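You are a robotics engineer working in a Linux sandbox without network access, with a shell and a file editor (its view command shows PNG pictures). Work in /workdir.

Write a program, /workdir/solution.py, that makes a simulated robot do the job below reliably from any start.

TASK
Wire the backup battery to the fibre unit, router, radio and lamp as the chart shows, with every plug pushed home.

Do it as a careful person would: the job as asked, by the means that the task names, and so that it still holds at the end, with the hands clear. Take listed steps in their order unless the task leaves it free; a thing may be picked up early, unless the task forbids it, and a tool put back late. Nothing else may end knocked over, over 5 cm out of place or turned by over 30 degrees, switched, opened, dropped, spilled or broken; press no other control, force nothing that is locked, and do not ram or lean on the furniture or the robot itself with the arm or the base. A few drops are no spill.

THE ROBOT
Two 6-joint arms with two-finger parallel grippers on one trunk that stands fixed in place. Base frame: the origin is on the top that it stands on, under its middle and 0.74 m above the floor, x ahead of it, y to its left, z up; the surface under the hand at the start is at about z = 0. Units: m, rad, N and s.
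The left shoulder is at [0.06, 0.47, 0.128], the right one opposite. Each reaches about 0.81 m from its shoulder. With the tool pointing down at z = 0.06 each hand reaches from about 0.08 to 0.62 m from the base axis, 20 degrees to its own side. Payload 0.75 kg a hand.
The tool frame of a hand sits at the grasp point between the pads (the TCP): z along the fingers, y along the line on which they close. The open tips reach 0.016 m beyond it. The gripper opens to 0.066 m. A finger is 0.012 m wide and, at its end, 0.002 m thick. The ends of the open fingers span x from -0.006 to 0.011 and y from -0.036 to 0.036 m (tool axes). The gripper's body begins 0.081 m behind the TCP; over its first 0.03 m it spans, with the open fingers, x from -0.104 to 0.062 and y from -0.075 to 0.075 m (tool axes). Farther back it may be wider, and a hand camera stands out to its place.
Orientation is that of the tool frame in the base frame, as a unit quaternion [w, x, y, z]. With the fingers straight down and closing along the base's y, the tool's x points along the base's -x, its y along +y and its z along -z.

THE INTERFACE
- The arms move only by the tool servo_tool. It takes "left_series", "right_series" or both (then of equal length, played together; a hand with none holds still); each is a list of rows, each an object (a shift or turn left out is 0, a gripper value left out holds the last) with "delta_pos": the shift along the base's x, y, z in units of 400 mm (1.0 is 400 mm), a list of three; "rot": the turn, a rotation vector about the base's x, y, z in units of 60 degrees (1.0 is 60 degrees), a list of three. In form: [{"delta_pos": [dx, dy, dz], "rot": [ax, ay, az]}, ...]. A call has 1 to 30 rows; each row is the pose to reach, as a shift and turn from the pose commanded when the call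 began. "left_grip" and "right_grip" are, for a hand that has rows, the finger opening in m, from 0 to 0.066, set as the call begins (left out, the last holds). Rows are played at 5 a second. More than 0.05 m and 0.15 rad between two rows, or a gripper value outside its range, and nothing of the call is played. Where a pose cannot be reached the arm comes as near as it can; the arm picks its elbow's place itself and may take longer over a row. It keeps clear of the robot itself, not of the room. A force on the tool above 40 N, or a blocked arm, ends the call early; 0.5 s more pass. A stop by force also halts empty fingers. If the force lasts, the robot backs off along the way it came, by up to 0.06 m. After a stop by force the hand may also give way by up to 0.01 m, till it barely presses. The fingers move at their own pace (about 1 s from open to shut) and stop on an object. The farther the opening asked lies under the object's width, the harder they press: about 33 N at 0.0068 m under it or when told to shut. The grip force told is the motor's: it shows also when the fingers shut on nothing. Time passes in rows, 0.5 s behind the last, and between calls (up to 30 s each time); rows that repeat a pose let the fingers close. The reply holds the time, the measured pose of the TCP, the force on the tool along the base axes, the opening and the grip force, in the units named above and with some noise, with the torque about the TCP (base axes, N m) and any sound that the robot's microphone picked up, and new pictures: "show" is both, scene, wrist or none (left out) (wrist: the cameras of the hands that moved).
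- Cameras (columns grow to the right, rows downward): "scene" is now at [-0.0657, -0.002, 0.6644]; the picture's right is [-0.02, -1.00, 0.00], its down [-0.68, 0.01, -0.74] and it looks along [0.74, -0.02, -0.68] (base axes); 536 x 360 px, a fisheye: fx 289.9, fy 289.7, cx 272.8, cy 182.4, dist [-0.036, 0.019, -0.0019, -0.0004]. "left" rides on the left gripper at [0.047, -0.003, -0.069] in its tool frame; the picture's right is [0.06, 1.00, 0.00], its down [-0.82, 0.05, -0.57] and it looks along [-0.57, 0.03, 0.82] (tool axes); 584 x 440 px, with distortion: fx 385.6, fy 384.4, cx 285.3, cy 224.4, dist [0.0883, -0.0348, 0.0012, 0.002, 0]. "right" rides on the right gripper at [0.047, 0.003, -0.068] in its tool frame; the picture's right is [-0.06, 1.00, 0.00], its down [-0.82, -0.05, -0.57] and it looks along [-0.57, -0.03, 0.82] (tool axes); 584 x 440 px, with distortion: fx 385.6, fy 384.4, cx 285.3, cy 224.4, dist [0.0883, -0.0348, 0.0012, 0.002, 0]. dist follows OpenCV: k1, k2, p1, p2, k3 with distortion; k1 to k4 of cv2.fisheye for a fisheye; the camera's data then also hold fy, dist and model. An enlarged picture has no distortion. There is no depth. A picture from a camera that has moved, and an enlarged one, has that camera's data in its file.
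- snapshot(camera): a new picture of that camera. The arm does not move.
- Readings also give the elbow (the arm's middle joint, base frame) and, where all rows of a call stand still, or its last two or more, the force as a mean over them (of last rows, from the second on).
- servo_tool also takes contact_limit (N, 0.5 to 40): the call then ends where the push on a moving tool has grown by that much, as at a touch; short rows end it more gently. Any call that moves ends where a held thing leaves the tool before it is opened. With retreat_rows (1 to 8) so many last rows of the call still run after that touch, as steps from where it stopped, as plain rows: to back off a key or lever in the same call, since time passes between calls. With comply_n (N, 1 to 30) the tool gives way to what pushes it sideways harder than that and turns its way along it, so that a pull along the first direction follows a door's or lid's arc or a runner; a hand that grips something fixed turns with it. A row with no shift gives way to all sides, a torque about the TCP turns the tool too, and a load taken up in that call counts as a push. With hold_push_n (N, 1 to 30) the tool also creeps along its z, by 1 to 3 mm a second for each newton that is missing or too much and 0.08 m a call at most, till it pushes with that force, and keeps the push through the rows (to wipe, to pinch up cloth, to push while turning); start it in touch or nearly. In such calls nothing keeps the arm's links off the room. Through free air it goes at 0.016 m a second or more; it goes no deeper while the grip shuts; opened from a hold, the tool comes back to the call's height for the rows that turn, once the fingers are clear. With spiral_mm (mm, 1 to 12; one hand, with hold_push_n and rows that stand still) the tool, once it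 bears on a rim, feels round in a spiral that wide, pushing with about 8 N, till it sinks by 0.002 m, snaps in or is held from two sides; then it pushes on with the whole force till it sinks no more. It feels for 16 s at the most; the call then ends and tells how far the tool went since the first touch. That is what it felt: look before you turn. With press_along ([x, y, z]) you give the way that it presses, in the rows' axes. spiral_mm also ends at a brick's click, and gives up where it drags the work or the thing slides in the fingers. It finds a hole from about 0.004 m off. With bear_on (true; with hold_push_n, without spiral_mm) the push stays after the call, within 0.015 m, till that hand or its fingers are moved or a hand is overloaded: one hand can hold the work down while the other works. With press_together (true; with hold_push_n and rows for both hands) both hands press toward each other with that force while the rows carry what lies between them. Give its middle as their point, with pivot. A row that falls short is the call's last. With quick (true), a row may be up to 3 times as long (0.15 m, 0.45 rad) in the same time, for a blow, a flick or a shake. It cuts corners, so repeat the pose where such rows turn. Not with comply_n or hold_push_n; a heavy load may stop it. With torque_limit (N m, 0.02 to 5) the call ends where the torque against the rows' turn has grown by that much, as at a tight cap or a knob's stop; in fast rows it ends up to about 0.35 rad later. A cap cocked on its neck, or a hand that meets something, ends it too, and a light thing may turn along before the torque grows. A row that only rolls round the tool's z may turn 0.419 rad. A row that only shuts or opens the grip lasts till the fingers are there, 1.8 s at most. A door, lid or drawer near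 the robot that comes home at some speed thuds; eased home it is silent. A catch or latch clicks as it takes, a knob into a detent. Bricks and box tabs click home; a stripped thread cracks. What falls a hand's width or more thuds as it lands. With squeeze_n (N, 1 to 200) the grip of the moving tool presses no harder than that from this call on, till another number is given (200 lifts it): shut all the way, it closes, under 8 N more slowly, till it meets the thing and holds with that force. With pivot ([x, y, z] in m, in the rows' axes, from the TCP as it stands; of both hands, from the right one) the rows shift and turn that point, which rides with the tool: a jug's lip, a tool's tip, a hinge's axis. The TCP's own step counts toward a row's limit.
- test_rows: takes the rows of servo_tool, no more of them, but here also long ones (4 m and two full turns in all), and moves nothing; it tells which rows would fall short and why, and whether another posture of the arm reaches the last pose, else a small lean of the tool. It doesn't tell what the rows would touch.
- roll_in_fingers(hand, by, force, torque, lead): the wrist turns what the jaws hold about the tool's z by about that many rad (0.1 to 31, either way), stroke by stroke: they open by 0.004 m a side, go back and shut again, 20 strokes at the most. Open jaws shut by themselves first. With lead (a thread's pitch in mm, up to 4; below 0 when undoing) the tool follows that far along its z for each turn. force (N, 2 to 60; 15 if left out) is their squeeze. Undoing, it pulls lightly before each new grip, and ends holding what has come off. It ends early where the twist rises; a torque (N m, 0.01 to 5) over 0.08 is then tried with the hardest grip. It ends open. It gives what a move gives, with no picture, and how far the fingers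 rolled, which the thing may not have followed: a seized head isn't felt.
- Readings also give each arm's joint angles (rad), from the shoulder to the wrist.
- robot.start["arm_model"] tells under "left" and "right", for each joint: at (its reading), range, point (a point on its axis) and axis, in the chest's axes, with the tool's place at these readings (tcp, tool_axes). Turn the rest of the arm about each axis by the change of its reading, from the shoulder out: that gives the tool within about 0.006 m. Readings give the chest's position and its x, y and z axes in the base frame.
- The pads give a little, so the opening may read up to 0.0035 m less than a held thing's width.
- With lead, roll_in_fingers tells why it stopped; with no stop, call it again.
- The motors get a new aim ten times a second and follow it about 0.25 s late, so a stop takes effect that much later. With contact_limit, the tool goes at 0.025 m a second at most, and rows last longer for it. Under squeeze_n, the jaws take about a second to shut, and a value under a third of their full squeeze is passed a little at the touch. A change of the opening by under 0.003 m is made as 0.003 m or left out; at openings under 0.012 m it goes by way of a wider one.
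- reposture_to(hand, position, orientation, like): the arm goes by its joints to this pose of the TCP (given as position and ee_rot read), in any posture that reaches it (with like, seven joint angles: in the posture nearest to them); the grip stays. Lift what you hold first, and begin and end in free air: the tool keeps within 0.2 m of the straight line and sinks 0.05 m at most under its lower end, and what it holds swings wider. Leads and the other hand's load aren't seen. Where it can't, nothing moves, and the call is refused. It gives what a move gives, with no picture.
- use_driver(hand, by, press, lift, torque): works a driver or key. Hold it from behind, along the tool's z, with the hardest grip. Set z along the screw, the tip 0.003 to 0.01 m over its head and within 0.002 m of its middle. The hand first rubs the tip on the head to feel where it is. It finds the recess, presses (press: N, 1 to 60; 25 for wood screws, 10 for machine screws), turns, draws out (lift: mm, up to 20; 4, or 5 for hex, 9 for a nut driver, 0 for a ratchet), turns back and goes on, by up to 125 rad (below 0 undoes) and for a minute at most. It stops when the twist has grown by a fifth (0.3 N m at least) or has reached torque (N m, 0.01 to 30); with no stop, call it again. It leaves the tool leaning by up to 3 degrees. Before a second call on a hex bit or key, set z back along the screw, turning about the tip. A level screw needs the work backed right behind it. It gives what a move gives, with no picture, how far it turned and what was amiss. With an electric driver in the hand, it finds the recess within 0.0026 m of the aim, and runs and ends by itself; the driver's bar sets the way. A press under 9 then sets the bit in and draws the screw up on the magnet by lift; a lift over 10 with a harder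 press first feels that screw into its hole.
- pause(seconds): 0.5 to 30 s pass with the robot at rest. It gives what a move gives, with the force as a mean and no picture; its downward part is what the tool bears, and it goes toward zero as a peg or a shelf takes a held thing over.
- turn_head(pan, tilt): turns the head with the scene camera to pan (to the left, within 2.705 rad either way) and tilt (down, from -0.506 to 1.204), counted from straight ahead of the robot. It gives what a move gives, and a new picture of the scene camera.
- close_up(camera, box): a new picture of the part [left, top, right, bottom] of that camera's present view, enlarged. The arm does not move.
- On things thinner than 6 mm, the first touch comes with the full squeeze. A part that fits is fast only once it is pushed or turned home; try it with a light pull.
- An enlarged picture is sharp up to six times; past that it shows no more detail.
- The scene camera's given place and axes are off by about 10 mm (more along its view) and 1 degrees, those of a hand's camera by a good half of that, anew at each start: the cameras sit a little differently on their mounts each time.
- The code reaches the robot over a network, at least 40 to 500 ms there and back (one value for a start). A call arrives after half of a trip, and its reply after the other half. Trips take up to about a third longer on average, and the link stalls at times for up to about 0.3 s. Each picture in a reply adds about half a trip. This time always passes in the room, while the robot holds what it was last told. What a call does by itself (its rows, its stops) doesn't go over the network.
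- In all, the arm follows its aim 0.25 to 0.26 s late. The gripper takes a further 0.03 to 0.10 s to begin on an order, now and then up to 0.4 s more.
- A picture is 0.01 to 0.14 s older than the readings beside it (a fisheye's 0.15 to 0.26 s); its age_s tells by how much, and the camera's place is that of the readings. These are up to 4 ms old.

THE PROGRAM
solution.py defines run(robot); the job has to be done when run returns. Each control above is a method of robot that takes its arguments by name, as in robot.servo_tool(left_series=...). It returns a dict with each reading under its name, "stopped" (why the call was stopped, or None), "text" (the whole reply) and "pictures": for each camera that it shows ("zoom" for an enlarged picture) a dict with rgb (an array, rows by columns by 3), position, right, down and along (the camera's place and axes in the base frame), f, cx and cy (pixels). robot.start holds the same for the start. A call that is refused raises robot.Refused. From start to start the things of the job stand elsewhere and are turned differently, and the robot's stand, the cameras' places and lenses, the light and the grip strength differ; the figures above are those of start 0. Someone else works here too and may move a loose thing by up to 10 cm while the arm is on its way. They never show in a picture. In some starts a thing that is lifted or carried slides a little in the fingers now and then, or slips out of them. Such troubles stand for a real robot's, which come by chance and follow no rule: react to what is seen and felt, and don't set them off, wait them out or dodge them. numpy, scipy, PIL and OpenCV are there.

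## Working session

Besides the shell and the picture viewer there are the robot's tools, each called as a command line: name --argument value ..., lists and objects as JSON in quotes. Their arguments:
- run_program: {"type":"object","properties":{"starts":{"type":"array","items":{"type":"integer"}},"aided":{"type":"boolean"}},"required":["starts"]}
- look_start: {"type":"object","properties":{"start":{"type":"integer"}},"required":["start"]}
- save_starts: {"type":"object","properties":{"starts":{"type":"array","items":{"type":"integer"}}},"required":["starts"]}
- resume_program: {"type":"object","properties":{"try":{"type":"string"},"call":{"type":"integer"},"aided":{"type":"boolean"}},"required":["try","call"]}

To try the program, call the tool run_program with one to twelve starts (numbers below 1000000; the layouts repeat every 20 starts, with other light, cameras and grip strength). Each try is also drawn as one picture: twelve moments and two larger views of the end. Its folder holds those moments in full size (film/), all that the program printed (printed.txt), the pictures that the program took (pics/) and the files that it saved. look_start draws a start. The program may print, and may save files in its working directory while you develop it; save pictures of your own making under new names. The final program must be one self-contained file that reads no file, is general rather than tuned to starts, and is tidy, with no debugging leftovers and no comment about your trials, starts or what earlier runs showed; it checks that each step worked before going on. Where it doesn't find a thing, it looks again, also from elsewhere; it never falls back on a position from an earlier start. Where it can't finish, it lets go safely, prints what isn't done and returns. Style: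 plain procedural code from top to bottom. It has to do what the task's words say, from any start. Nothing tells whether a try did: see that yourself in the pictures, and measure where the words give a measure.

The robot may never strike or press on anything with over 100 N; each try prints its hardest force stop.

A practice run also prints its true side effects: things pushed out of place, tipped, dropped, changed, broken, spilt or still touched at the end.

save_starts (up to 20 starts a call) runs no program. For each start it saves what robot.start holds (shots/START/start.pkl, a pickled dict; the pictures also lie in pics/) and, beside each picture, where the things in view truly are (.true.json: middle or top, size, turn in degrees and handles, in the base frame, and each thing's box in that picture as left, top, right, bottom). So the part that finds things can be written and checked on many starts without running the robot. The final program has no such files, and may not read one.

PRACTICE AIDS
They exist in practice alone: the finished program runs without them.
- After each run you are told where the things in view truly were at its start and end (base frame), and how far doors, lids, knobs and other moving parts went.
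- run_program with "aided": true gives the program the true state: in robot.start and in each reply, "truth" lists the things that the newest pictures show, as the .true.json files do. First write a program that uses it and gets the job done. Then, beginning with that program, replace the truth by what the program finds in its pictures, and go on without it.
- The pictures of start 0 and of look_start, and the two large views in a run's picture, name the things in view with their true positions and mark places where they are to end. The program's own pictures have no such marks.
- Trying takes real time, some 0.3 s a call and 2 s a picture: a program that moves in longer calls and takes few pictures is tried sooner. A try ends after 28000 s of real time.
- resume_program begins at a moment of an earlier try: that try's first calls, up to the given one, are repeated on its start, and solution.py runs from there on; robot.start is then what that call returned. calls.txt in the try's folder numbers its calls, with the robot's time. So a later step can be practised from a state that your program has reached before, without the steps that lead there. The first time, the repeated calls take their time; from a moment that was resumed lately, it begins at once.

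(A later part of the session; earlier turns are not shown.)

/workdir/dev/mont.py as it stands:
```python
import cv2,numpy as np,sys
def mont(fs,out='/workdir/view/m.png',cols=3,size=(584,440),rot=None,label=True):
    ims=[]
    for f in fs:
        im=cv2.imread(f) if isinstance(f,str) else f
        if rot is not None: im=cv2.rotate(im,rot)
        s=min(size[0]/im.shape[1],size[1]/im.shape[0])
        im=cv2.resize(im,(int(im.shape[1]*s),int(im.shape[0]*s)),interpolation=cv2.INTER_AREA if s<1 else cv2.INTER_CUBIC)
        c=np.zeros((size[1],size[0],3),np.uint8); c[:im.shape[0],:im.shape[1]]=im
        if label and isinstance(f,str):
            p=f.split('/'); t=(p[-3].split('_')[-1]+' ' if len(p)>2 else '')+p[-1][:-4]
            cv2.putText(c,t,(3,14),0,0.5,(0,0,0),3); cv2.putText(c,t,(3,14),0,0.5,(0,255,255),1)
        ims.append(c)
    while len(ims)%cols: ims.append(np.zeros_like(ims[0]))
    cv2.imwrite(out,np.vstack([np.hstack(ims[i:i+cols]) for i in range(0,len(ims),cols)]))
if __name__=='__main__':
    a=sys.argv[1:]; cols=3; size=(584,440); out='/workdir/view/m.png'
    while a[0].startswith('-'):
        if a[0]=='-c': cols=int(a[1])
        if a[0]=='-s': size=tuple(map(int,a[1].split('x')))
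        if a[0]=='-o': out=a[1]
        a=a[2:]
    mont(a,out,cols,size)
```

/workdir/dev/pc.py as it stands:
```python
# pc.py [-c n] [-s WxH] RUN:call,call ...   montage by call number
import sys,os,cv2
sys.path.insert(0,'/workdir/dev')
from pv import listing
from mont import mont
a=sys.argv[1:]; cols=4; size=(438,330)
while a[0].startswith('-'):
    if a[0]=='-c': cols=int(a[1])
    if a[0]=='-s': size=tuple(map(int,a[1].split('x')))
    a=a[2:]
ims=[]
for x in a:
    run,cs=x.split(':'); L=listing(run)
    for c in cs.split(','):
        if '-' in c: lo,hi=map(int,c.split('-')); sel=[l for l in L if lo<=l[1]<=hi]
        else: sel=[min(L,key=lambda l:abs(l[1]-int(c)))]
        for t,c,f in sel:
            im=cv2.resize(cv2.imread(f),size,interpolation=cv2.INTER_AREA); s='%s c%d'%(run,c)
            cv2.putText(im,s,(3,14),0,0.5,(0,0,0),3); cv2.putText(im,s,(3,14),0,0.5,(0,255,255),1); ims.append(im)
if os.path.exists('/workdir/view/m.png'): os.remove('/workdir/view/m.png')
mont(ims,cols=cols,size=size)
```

View /workdir/view/m.png

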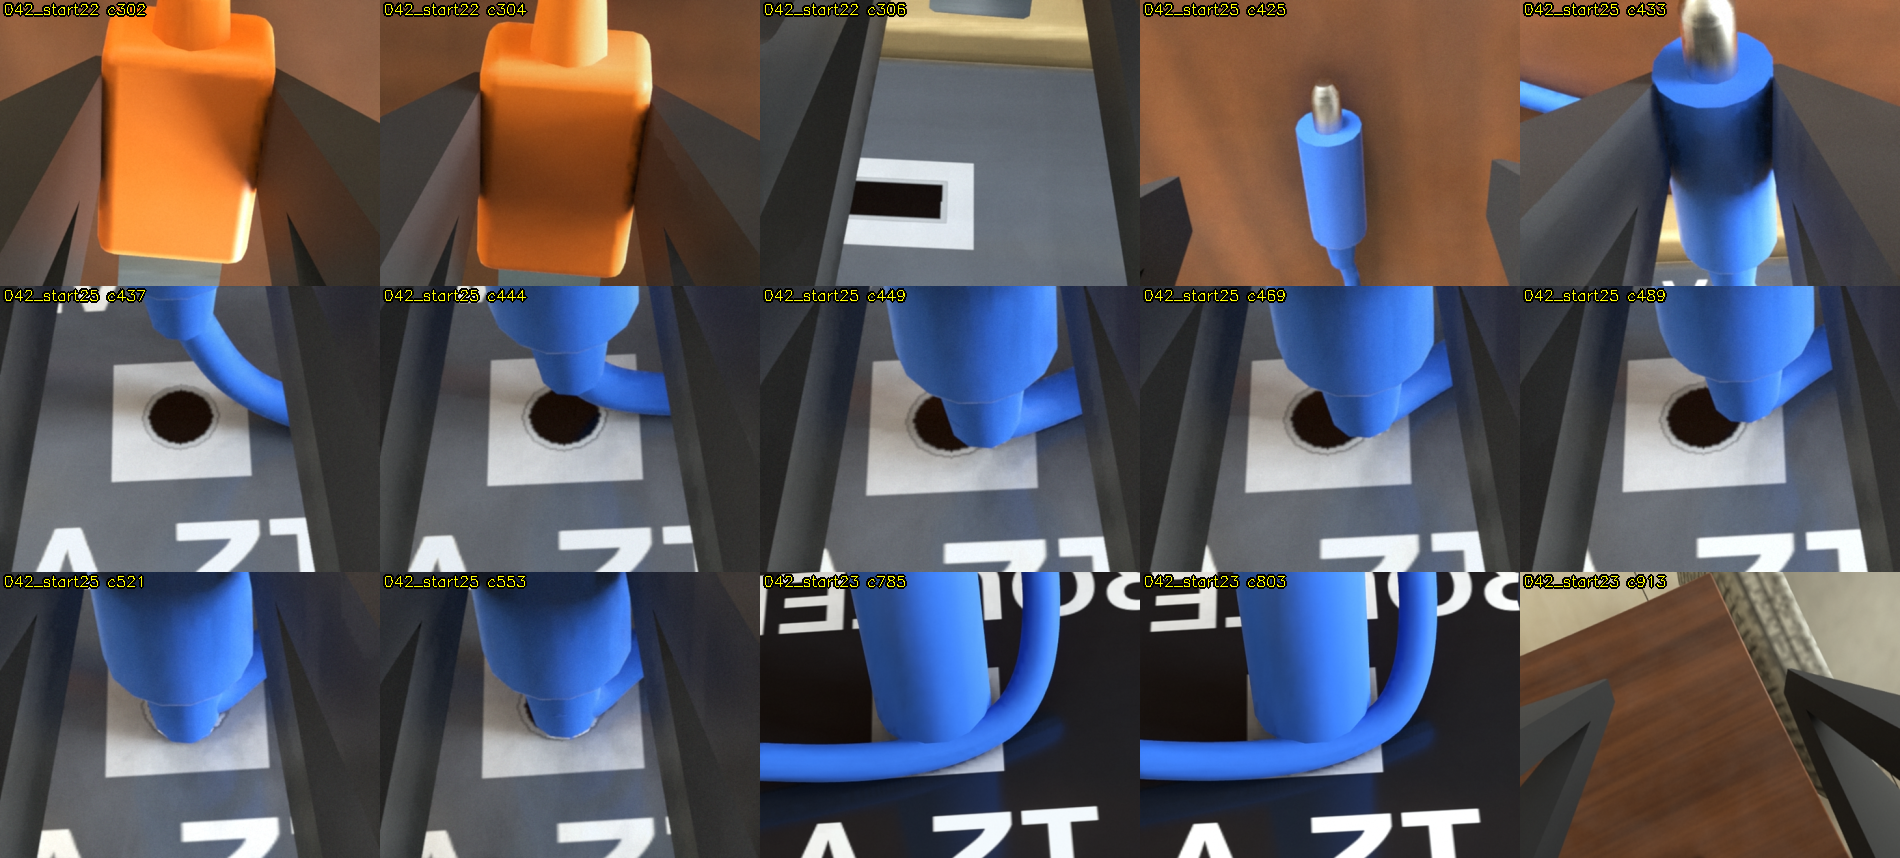

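```bash
cd /workdir; awk '$1>=362 && $1<=425' runs/042_start25/trace.txt | cut -c1-170 | head -50; python3 dev/pc.py -c 5 -s 380x286 042_start25:366-424
```

```text
363 661 inspect USB A {'hand': 'right', 'facing': 180, 'pitch': 18, 'roll': 0, 'lean': 20, 'cost': np.float64(36.43527741256451)} 0.9536 [10.46 0.038 -2.224] [-0.031 3.10
364 661  sight 0.7131 miss [10.46 -0.492 -1.543] gap -0.332 [-0.028 3.108 -1.15] at [318.8 -52.09 39.49] [-1.822 -2.124 5.292] F [-5.3 -4.7 0.6]
364 661 == connect 9 V 660.9
366 665 look right -0.1777 [[0.4575 -0.2207 1.595]]
367 665 recognise yellow round 1.488 0.998 lead 1.488 [0.4575 -0.2222 0.013] bearing 114.7 tilt [-3.224 4.491] 1
370 670 recognise yellow round 1.234 0.9846 lead 1.234 [0.4513 -0.209 0.005] bearing 116.6 tilt [-0.9268 0.1907] 3
370 670 pick yellow round {'hand': 'right', 'facing': 180, 'pitch': 18, 'roll': 0, 'lean': 0, 'cost': np.float64(30.08754740563337)} [0.4513 -0.209 0.005] 116.6 -0.005 [5
372 673 recognise yellow round 1.227 0.983 lead 1.227 [0.4527 -0.2076 0.006] bearing 116.6 tilt [-1.706 0.4116] 3
375 679  down [-0.4056 -3.034 -0.8234] 0.018
378 683 held 0.9918 [-0.8557 0.1858 13.53] [-23.02 0.2445 20.72] [-0.023 17.97 -0.1431] 0.011
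380 688 held 0.9815 [-0.8883 0.164 13.61] [-23.07 0.098 20.75] [0.025 17.85 0.1613] 0.011
382 691  hole 0.8658
382 691  sight 0.983 miss [-28.15 2.172 0.6131] gap 36.14 [0.2952 0.5894 -0.1838] at [320 -153.1 42.34] [-1.145 -0.5945 5.303] F [11.8 10.6 -2.2]
384 693  hole 0.866
384 693  sight 0.9575 miss [-20.19 -0.544 1.246] gap 27.31 [-0.2039 0.3732 -0.1324] at [320.1 -152.1 42.37] [-1.042 -0.6758 5.301] F [7.3 6.8 -2.8]
385 693 held 0.9928 [-0.8278 0.1595 13.49] [-22.99 0.077 20.69] [0.031 18.02 0.2021] 0.011
387 696  sight 0.8911 miss [-14.37 0.2445 1.645] gap 21.17 [-0.1459 -0.2533 0.1541] at [319 -151.7 42.04] [-1.041 -0.6835 5.301] F [4.2 4 -4.4]
389 698  sight 0.8904 miss [-11.55 1.102 0.8359] gap 19.68 [0.019 -0.405 0.1684] at [319 -151.4 41.74] [-1.04 -0.6895 5.3] F [11 9.4 -2.1]
391 700  sight 0.8677 miss [-7.507 0.8582 -0.644] gap 17.78 [-0.2542 0.009 -0.4469] at [319 -151.2 41.65] [-1.04 -0.6935 5.299] F [10.9 9.3 -2]
393 702  sight 0.9324 miss [-3.52 -0.094 -0.058] gap 12.91 [-0.2092 -0.031 -0.3301] at [318.9 -150.7 41.85] [-1.037 -0.6939 5.3] F [5.6 5.3 -3.7]
395 705 held 0.9855 [-0.8805 0.1586 13.64] [-23.04 0.083 20.86] [0.028 18.04 0.185] 0.011
396 705  sight 0.9429 miss [1.622 -0.050 -0.8299] gap 8.737 [0.027 0.2316 -0.1689] at [318.9 -150.4 41.82] [-1.036 -0.6932 5.3] F [11.8 10 -2.3]
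396 705 drive 2 [0.000 0.000] False slid -0.098
398 708 held 0.977 [-0.8777 0.1437 13.66] [-22.93 -0.011 21.17] [0.059 18.81 0.3771] 0.011
399 708  sight 0.9848 miss [4.596 -0.095 -0.9119] gap 5.705 [0.2111 0.6595 -0.3886] at [318.9 -150.2 41.98] [-1.034 -0.693 5.302] F [15.6 10.8 -5]
399 708 drive 5 [-0.040 0.8586] True slid -0.1008
401 710 held 0.9768 [-0.8231 0.1276 13.64] [-22.83 -0.1181 21.31] [0.095 19.2 0.5994] 0.011
402 710  sight 0.8579 miss [5.059 0.073 -0.1319] gap 4.086 [0.2919 1.017 -1.039] at [317.7 -150.1 41.15] [-1.033 -0.6928 5.302] F [17.3 8.9 -5.4]
402 710 drive 8 [-0.229 0.4673] True slid -0.044
404 712 held 0.9742 [-0.7469 0.1185 13.62] [-22.73 -0.1043 21.33] [0.085 19.32 0.5441] 0.011
405 712  sight 0.8592 miss [8.992 0.028 -0.066] gap 0.1658 [0.2722 0.7136 -0.7945] at [317.5 -149.9 40.69] [-1.034 -0.6927 5.302] F [21.2 8.5 -3.1]
405 712 drive 11 [-0.9438 -0.137] True slid 0.037
407 714 held 0.9649 [1.904 0.1319 12.86] [-20.22 -0.049 20.18] [0.074 18.3 0.4414] 0.011
408 714  sight 0.8844 miss [8.902 0.1175 0.2611] gap 0.1025 [0.087 -0.078 -0.7929] at [317.4 -149.7 40.47] [-1.033 -0.6927 5.302] F [30.2 14.2 -2.7]
408 714 drive 14 [-0.9438 -0.137] True slid 2.791
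412 722 == connect 9 V 721.9
414 724 inspect 9 V {'hand': 'right', 'facing': 180, 'pitch': 18, 'roll': 0, 'lean': 0, 'cost': np.float64(30.958619205713273)} 0.9643 [11.97 -0.7479 -1.76] [-0.001 0.264
415 724  sight 0.945 miss [11.97 -0.3609 -2.277] gap 0.019 [0.000 0.2652 -0.5197] at [320.1 -151.7 42.88] [-1.041 -0.6753 5.302] F [-4.3 -3.5 1.8]
415 724 == connect 12 V 723.6
417 728 look right -0.1777 []
419 732 look right -0.3277 [[0.4195 -0.4267 1.6]]
420 732 recognise blue round 1.232 0.9139 lead 1.232 [0.4211 -0.4215 0.019] bearing 86.04 tilt [-2.032 0.1221] 4
423 738 recognise blue round 1.054 0.9805 lead 1.054 [0.412 -0.4057 0.008] bearing 88.24 tilt [-2.337 0.1606] 3
423 738 pick blue round {'hand': 'right', 'facing': 180, 'pitch': 18, 'roll': 0, 'lean': 0, 'cost': np.float64(32.01093690230045)} [0.412 -0.4057 0.008] 88.24 -0.005 [0 0
425 741 recognise blue round 1.013 0.9789 lead 1.013 [0.4143 -0.4036 0.007] bearing 88.23 tilt [-1.953 -1.033] 3
```

View /workdir/view/m.png

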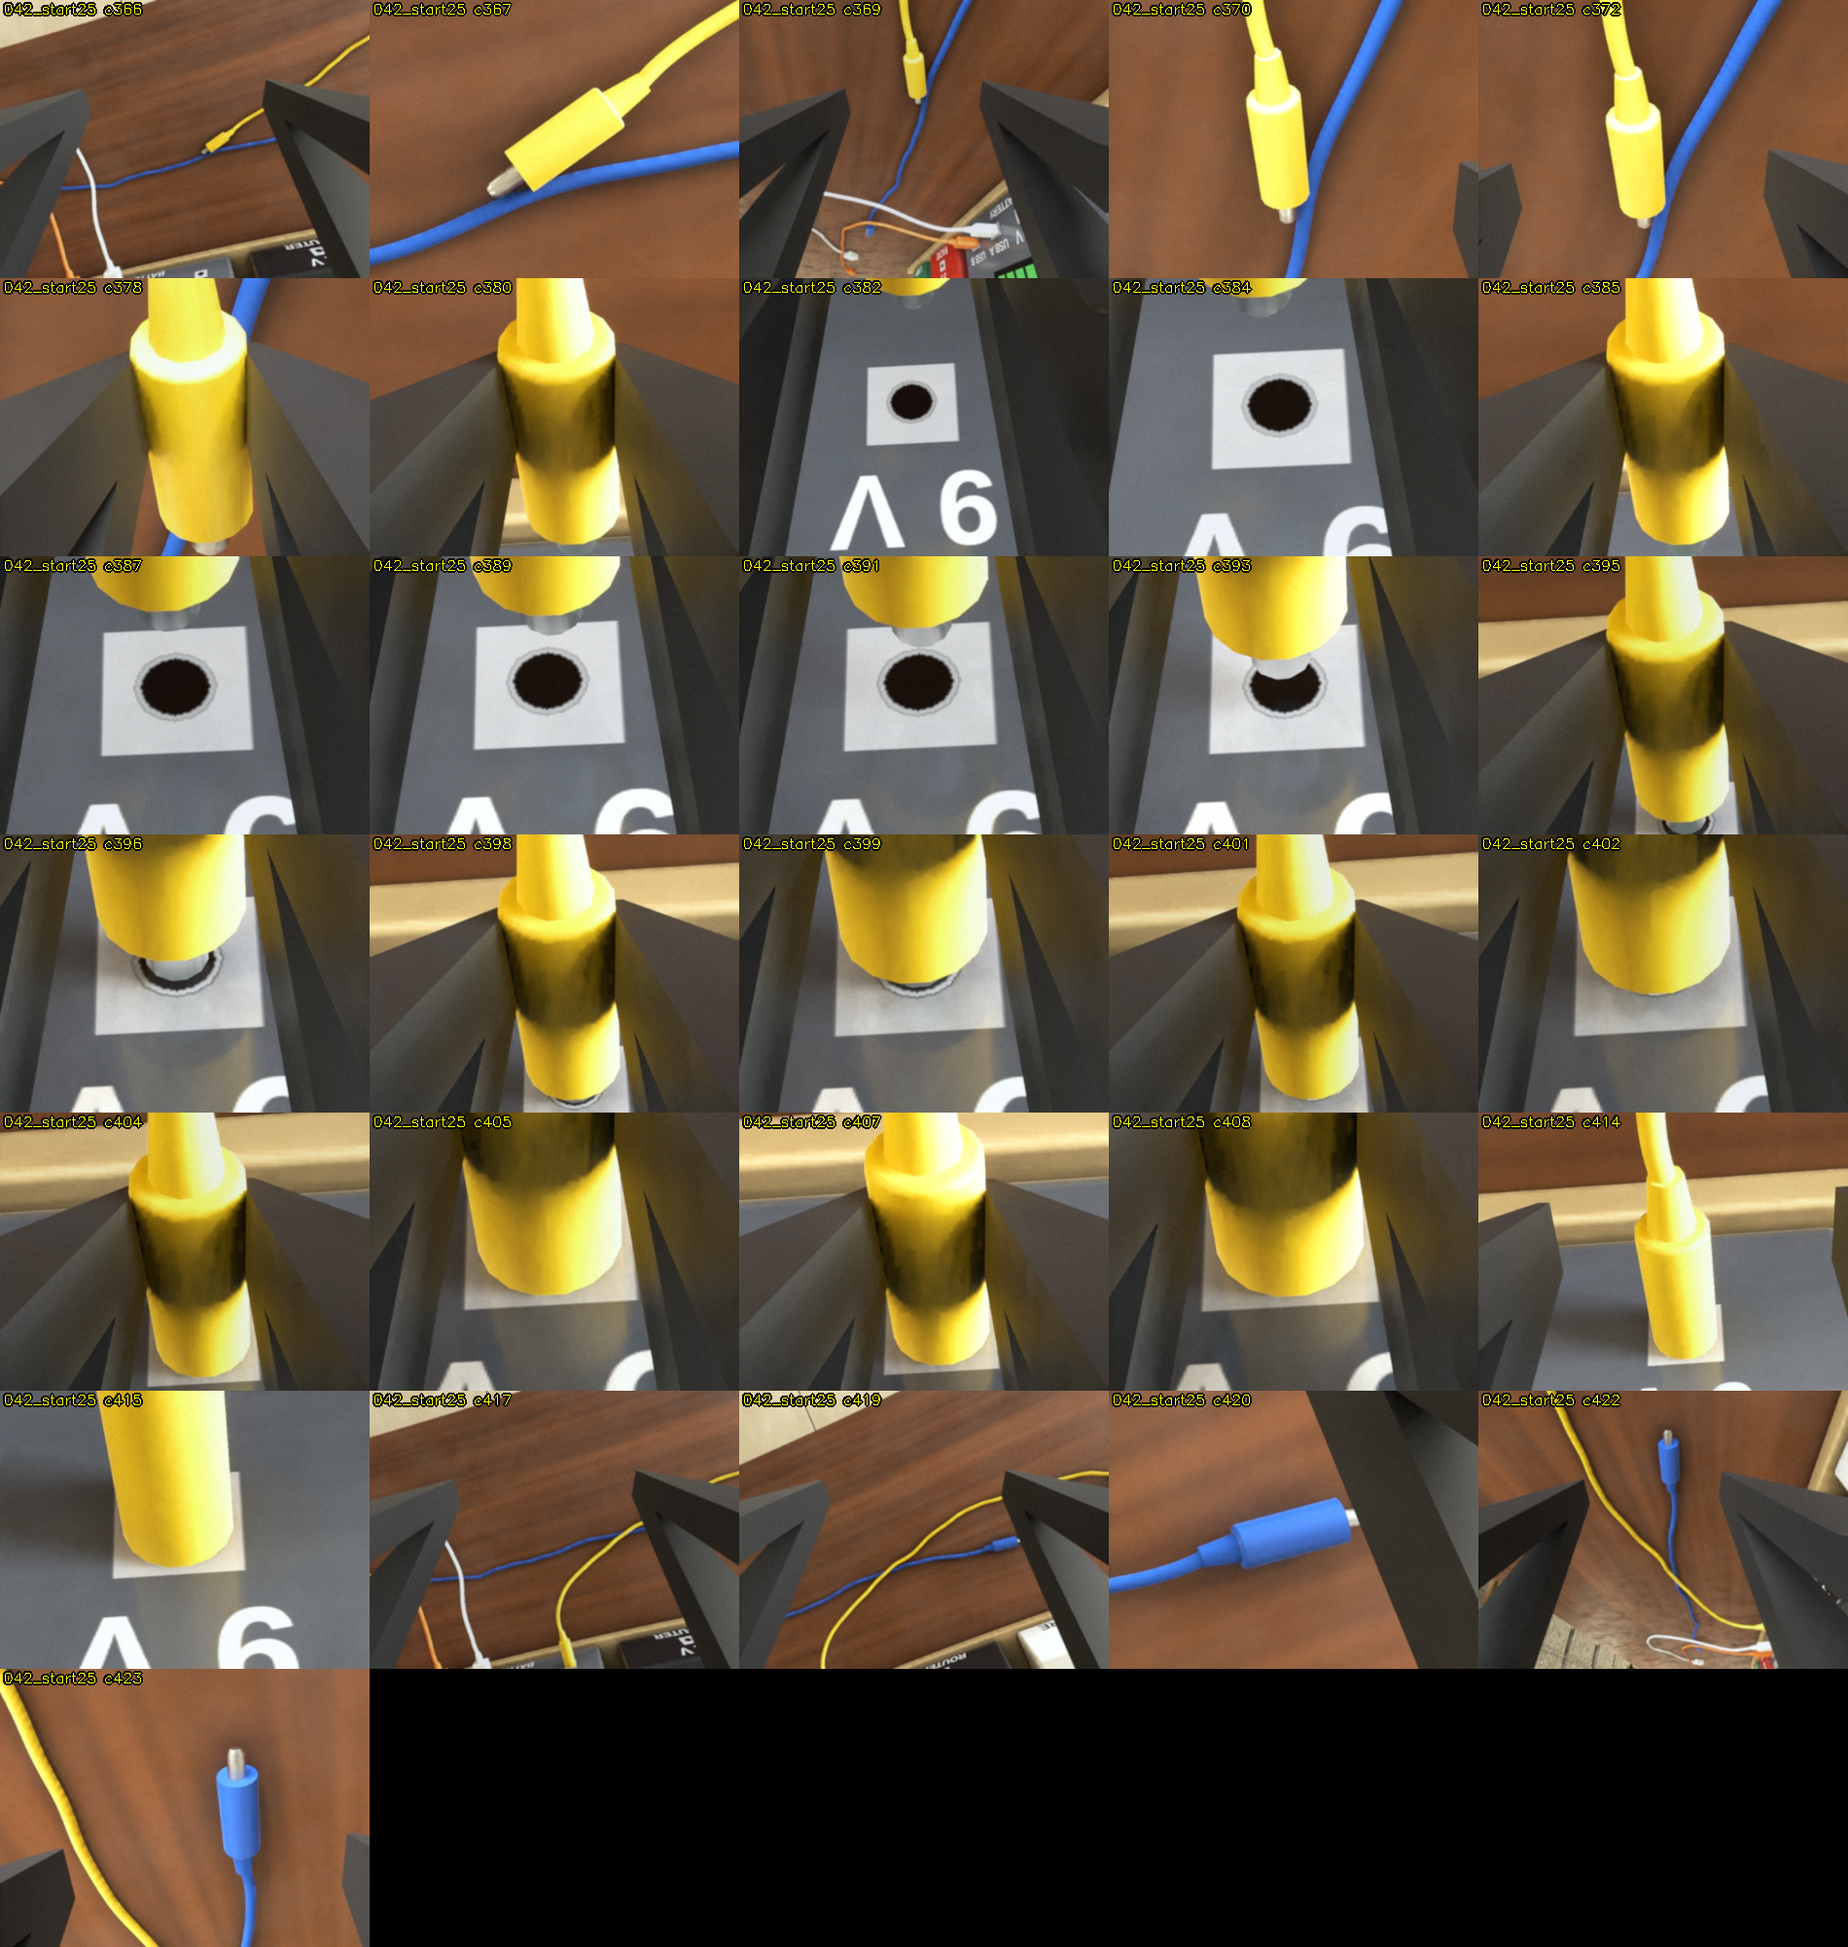

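```bash
cd /workdir && wc -l src/* && cat src/p0_head.py src/p1_arm.py src/p2_cam.py
```

```text
   26 src/p0_head.py
  199 src/p1_arm.py
   74 src/p2_cam.py
  174 src/p3_fit.py
   63 src/p4_room.py
  154 src/p5_table.py
  130 src/p6_board.py
  272 src/p7_pick.py
  212 src/p8_push.py
  190 src/p9_main.py
 1494 total
"""Wire the backup battery to the four devices as the chart shows."""
from contextlib import suppress
from itertools import permutations, product
from types import SimpleNamespace

import cv2
import numpy as np
from scipy.spatial.transform import Rotation

HANDS = ('left', 'right')
SIDE = {'left': 1, 'right': -1}
X, Y, Z = np.eye(3)


class Setback(Exception):
    """A step did not work; the job takes a new look and tries again."""


class Lost(Setback):
    """A plug is nowhere to be seen; the job goes on with the others and comes back to it."""


def altered(thing, **changes):
    return SimpleNamespace(**{**vars(thing), **changes})


# ---------------------------------------------------------------- the arms

SHOULDER = np.array([0.06, 0.47, 0.128])
UPPER_ARM = np.array([0.05955, 0.0, 0.3])
FOREARM = 0.3
WRIST_TO_TCP = 0.1993
REACH = 0.599
ARM_RADIUS = 0.031
AERIAL_TIP = np.array([-0.046, 0.229, 0.23])
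JOINT_RANGE = np.array([[-3.054, -1.815, 0.035, -3.054, -1.832, -3.054],
                        [3.054, 1.221, 3.106, 3.054, 2.199, 3.054]])
TOOL_ON_WRIST = np.array([[0.0, 0, 1], [0, 1, 0], [-1, 0, 0]])
# A joint rests short of its aim by its sag, and by its friction on the side it came from (rad).
SAG = np.array([0.0, -0.019, -0.007, 0.001, 0.0, 0.0])
FRICTION = np.array([0.002, 0.015, 0.007, 0.003, 0.003, 0.002])
STIFFNESS = np.array([60.0, 135.0, 120.0, 58.0, 58.0, 10.0])


def turn(vector):
    return Rotation.from_rotvec(vector).as_matrix()


def turn_vector(matrix):
    return Rotation.from_matrix(matrix).as_rotvec()


def unit(vector):
    return vector / np.linalg.norm(vector)


def heading(degrees):
    return np.array([np.cos(np.radians(degrees)), np.sin(np.radians(degrees)), 0.0])


def wrap(degrees):
    return (degrees + 180) % 360 - 180


def hand_axes(yaw, pitch=0.0, roll=0.0):
    """Fingers down, camera side towards yaw, the wrist leant that way by pitch; roll is about the level x."""
    return Rotation.from_euler('ZXY', [yaw, roll, pitch], degrees=True).as_matrix() * [1, -1, -1]


def forward(hand, joints):
    """Place and axes of the tool, and its Jacobian."""
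    side = SIDE[hand]
    pivots = np.array([[0, 0, -side], Y, Y, [-side, 0, 0], Y, [-side, 0, 0]], float)
    links = [SHOULDER * [1, side, 1], 0 * X, UPPER_ARM, FOREARM * X, 0 * X, 0 * X]
    place, axes, points, lines = np.zeros(3), np.eye(3), [], []
    for pivot, link, angle in zip(pivots, links, joints - [0, 0, np.pi / 2, 0, 0, 0]):
        place = place + axes @ link
        points.append(place)
        lines.append(axes @ pivot)
        axes = axes @ turn(pivot * angle)
    place = place + axes[:, 0] * WRIST_TO_TCP
    return place, axes @ TOOL_ON_WRIST, np.vstack([np.cross(lines, place - points).T, np.transpose(lines)])


def wrist_offset(hand, place, axes):
    return place - axes[:, 2] * WRIST_TO_TCP - SHOULDER * [1, SIDE[hand], 1]


def inverse(hand, place, axes):
    side = SIDE[hand]
    wrist = wrist_offset(hand, place, axes)
    upper, bend = np.linalg.norm(UPPER_ARM), np.arctan2(UPPER_ARM[0], UPPER_ARM[2])
    span = min(np.linalg.norm(wrist), upper + FOREARM - 1e-4)
    bearing = np.arctan2(wrist[1], wrist[0])
    rise = np.arctan2(wrist[2], np.hypot(wrist[0], wrist[1]))
    shoulder = np.pi / 2 - rise - bend - np.arccos((upper ** 2 + span ** 2 - FOREARM ** 2) / (2 * upper * span))
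    elbow = np.pi + bend - np.arccos((upper ** 2 + FOREARM ** 2 - span ** 2) / (2 * upper * FOREARM))
    rest = turn(Y * (np.pi / 2 - shoulder - elbow)) @ turn(-Z * bearing) @ axes @ TOOL_ON_WRIST.T
    return np.array([-side * bearing, shoulder, elbow, -side * np.arctan2(rest[1, 0], -rest[2, 0]),
                     np.arccos(np.clip(rest[0, 0], -1, 1)), -side * np.arctan2(rest[0, 1], rest[0, 2])])


def reachable(hand, place, axes, slack=0.0, joint_slack=0.04):
    if np.linalg.norm(wrist_offset(hand, place, axes)) > REACH - slack:
        return False
    joints = inverse(hand, place, axes)
    return bool(np.all(joints > JOINT_RANGE[0] + joint_slack) and np.all(joints < JOINT_RANGE[1] - joint_slack))


def arm_points(job, hand, place, axes):
    """Points along both sides of the arm, in the board's frame, with the known error of the readings taken out."""
    axes = job.tilt[hand].T @ axes
    joints = inverse(hand, place, axes)
    shoulder, wrist = SHOULDER * [1, SIDE[hand], 1], place - axes[:, 2] * WRIST_TO_TCP
    elbow = shoulder + turn(-Z * SIDE[hand] * joints[0]) @ turn(Y * joints[1]) @ UPPER_ARM
    middle = np.r_[np.linspace(shoulder, elbow, 10), np.linspace(elbow, wrist, 30), np.linspace(wrist, place, 6)[1:3]]
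    aside = np.outer(np.r_[np.full(10, 0.028), np.linspace(0.028, 0.006, 32)], unit(np.cross(Z, wrist - shoulder)))
    return (np.r_[middle + aside, middle, middle - aside] - job.board.place) @ job.board.axes


def lean_to_reach(job, hand, place, axes):
    """The axes, leant towards the shoulder as far as it takes to reach the place, with the forearm over the aerial."""
    for _ in range(120):
        wrist = wrist_offset(hand, place, axes)
        over_aerial = np.linalg.norm(arm_points(job, hand, place, axes) - AERIAL_TIP, axis=1).min()
        if np.linalg.norm(wrist) <= REACH and over_aerial > ARM_RADIUS + 0.0005:
            break
        axes = turn(0.005 * unit(np.cross(axes[:, 2], wrist))) @ axes
    return axes


def joints_now(job, hand):
    """The joint readings, which are coarse, refined by the reading of the tool's place."""
    joints = np.delete(job.reading[hand + '_joint angles'], 2)
    place, _, jacobian = forward(hand, joints)
    return joints + np.linalg.pinv(jacobian[:3]) @ (job.reading[hand + '_position'] - place)


def tool_pose(job, hand):
    return forward(hand, joints_now(job, hand))[:2]


def opening(job, hand):
    return job.reading[hand + '_opening']


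def take_command(job, hand, place, axes):
    """Go to a pose by the joints, after which the commanded pose is known exactly."""
    x, y, z, w = Rotation.from_matrix(axes).as_quat()
    joints = inverse(hand, place, axes)
    job.reading = job.robot.reposture_to(hand=hand, position=place.tolist(), orientation=[w, x, y, z],
                                         like=np.insert(joints, 2, 0.0).tolist())
    job.aim[hand] = joints


def renew_command(job, hand):
    """A stop leaves the commanded pose a little unsure; in free air it is made known again."""
    place, axes, _ = forward(hand, job.aim[hand])
    take_command(job, hand, place, lean_to_reach(job, hand, place, axes))


def play(job, hand, aims, grip=None):
    """Command these joint angles one after the other, in rows short enough for the servo."""
    path = [job.aim[hand]]
    for aim in np.clip(aims, JOINT_RANGE[0] + 0.005, JOINT_RANGE[1] - 0.005):
        (place, axes, _), (last_place, last_axes, _) = forward(hand, aim), forward(hand, path[-1])
        length = max(np.linalg.norm(place - last_place) / 0.04, np.linalg.norm(turn_vector(axes @ last_axes.T)) / 0.13,
                     np.abs(aim - path[-1]).max() / 0.25)
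        path += list(np.linspace(path[-1], aim, int(length) + 2)[1:])
    for first in range(1, len(path), 22):
        start, start_axes, _ = forward(hand, job.aim[hand])
        rows = []
        for aim in path[first:first + 22]:
            place, axes, _ = forward(hand, aim)
            rows.append({'delta_pos': ((place - start) / 0.4).tolist(),
                         'rot': (turn_vector(axes @ start_axes.T) / (np.pi / 3)).tolist()})
        order = {hand + '_series': rows}
        if grip is not None and first == 1:
            order[hand + '_grip'] = float(grip)
        job.reading = job.robot.servo_tool(**order)
        job.aim[hand] = aim
        trace_servo(job, hand)
        if job.reading['stopped']:
            job.aim[hand] = joints_now(job, hand) + SAG
            raise Setback('the %s arm stopped: %s' % (hand, job.reading['stopped']))
        if np.abs(joints_now(job, hand) - aim).max() > 0.4:
            job.aim[hand] = joints_now(job, hand)
            raise Setback('the %s arm does not follow' % hand)


def joint_path(job, hand, poses, pace):
    """Joint angles along straight lines from where the tool is through the poses."""
    path = [joints_now(job, hand)]
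    for place, axes in poses:
        begin, end = path[-1], inverse(hand, place, lean_to_reach(job, hand, place, axes))
        start = forward(hand, begin)[0]
        count = int(max(np.linalg.norm(place - start) / pace, np.abs(end - begin)[3:].max() / 0.12)) + 1
        for share in np.arange(1, count + 1) / count:
            blend = begin + share * (end - begin)
            between = start + share * (place - start)
            joints = inverse(hand, between, lean_to_reach(job, hand, between, forward(hand, blend)[1]))
            path.append(joints if np.abs(joints - blend).max() < 1.0 else blend)


def move(job, hand, *poses, pace=0.03, grip=None):
    """Take the tool through the poses, making up for sag and friction; gives how far each joint fell short."""
    path, aims = joint_path(job, hand, poses, pace), []
    for joints, step in zip(path[1:], np.diff(path, axis=0)):
        job.way[hand] = np.where(np.abs(step) > 0.001, np.sign(step), job.way[hand])
        aims.append(joints + SAG + FRICTION * job.way[hand] + job.trim[hand])
    play(job, hand, aims + aims[-1:] * 2, grip)
    return path[-1] - joints_now(job, hand)


def nudge(job, hand, place, axes, pace=0.012, gain=0.6):
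    """A short move in free air, from whose shortfall the next one learns."""
    short = move(job, hand, (place, axes), pace=pace)
    job.trim[hand] = np.clip(job.trim[hand] + gain * short, -0.03, 0.03)


def set_grip(job, hand, width):
    play(job, hand, [job.aim[hand]] * 5, width)


# ---------------------------------------------------------------- the hand cameras

def camera_of(job, hand, picture):
    """A picture with its lens, and its place corrected by what the fingertips showed."""
    tool, mount = tool_pose(job, hand), job.mount[hand]
    return SimpleNamespace(
        rgb=np.ascontiguousarray(picture['rgb']), smooth=cv2.GaussianBlur(picture['rgb'].astype(np.float32), (0, 0), 1.0),
        tool=tool, place=placed(mount.place + mount.error, *tool), axes=tool[1] @ mount.axes,
        focal=np.array([picture['f'], picture.get('fy', picture['f'])]),
        centre=np.array([picture['cx'], picture['cy']]), bend=picture.get('dist'))


def project(view, points):
    local = (np.asarray(points) - view.place) @ view.axes
    flat = local[..., :2] / np.maximum(local[..., 2:], 1e-3)
    if view.bend is not None:
        k1, k2, p1, p2, k3 = view.bend
        x, y = flat[..., 0], flat[..., 1]
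        square = np.minimum(x * x + y * y, 1.5)
        gain = 1 + square * (k1 + square * (k2 + square * k3))
        flat = np.stack([x * gain + 2 * p1 * x * y + p2 * (square + 2 * x * x),
                         y * gain + 2 * p2 * x * y + p1 * (square + 2 * y * y)], -1)
    return flat * view.focal + view.centre


def sample(image, pixels):
    pixels = np.asarray(pixels, np.float32)
    return cv2.remap(image, pixels[..., 0], pixels[..., 1], cv2.INTER_LINEAR, borderMode=cv2.BORDER_REPLICATE)


def snapshot(job, hand):
    return camera_of(job, hand, job.robot.snapshot(camera=hand)['pictures'][hand])


def close_up(job, hand, points):
    """An enlarged picture that holds these points, or None where they are out of view."""
    whole = altered(job.lens[hand])
    place, axes = tool_pose(job, hand)
    whole.place, whole.axes = place + axes @ (job.mount[hand].place + job.mount[hand].error), axes @ job.mount[hand].axes
    size = np.array(whole.rgb.shape[1::-1], float)
    pixels = project(whole, points)
    middle = (pixels.min(0) + pixels.max(0)) / 2
    if np.any(middle < 0) or np.any(middle > size):
        return None
    half = size / 2 * np.clip((np.ptp(pixels, axis=0) / size).max(), 0.18, 0.9)
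    middle = np.clip(middle, half, size - half)
    box = np.clip(np.r_[middle - half, middle + half], 0, np.r_[size, size])
    return camera_of(job, hand, job.robot.close_up(camera=hand, box=box.tolist())['pictures']['zoom'])


def aim_camera(job, hand, place, target, yaw=0.0):
    """The tool pose that puts the camera at a place, looking at a target."""
    mount = job.mount[hand]
    axes = hand_axes(yaw, -35)
    along, wanted = axes @ mount.axes[:, 2], unit(np.subtract(target, place))
    axes = turn(unit(np.cross(along, wanted)) * np.arccos(along @ wanted)) @ axes
    return place - axes @ mount.place, axes


def new_job(robot):
    job = SimpleNamespace(robot=robot, reading=robot.start, aim={}, way={}, trim={}, tilt={}, mount={}, lens={},
                          busy=None, holding=None, glimpsed=None, setbacks=0, changes=0, slant=1, sockets={},
                          board=SimpleNamespace(place=0.33 * X, axes=np.eye(3)))
    for hand in HANDS:
        picture = robot.start['pictures'][hand]
        place, axes = tool_pose(job, hand)
        left, _, right = np.linalg.svd(np.c_[picture['right'], picture['down'], picture['along']])
        job.mount[hand] = SimpleNamespace(place=axes.T @ (picture['position'] - place), axes=axes.T @ left @ right,
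                                          error=np.zeros(3))
        job.lens[hand] = camera_of(job, hand, picture)
        job.way[hand], job.trim[hand], job.tilt[hand] = np.zeros(6), np.zeros(6), np.eye(3)
    return job
```

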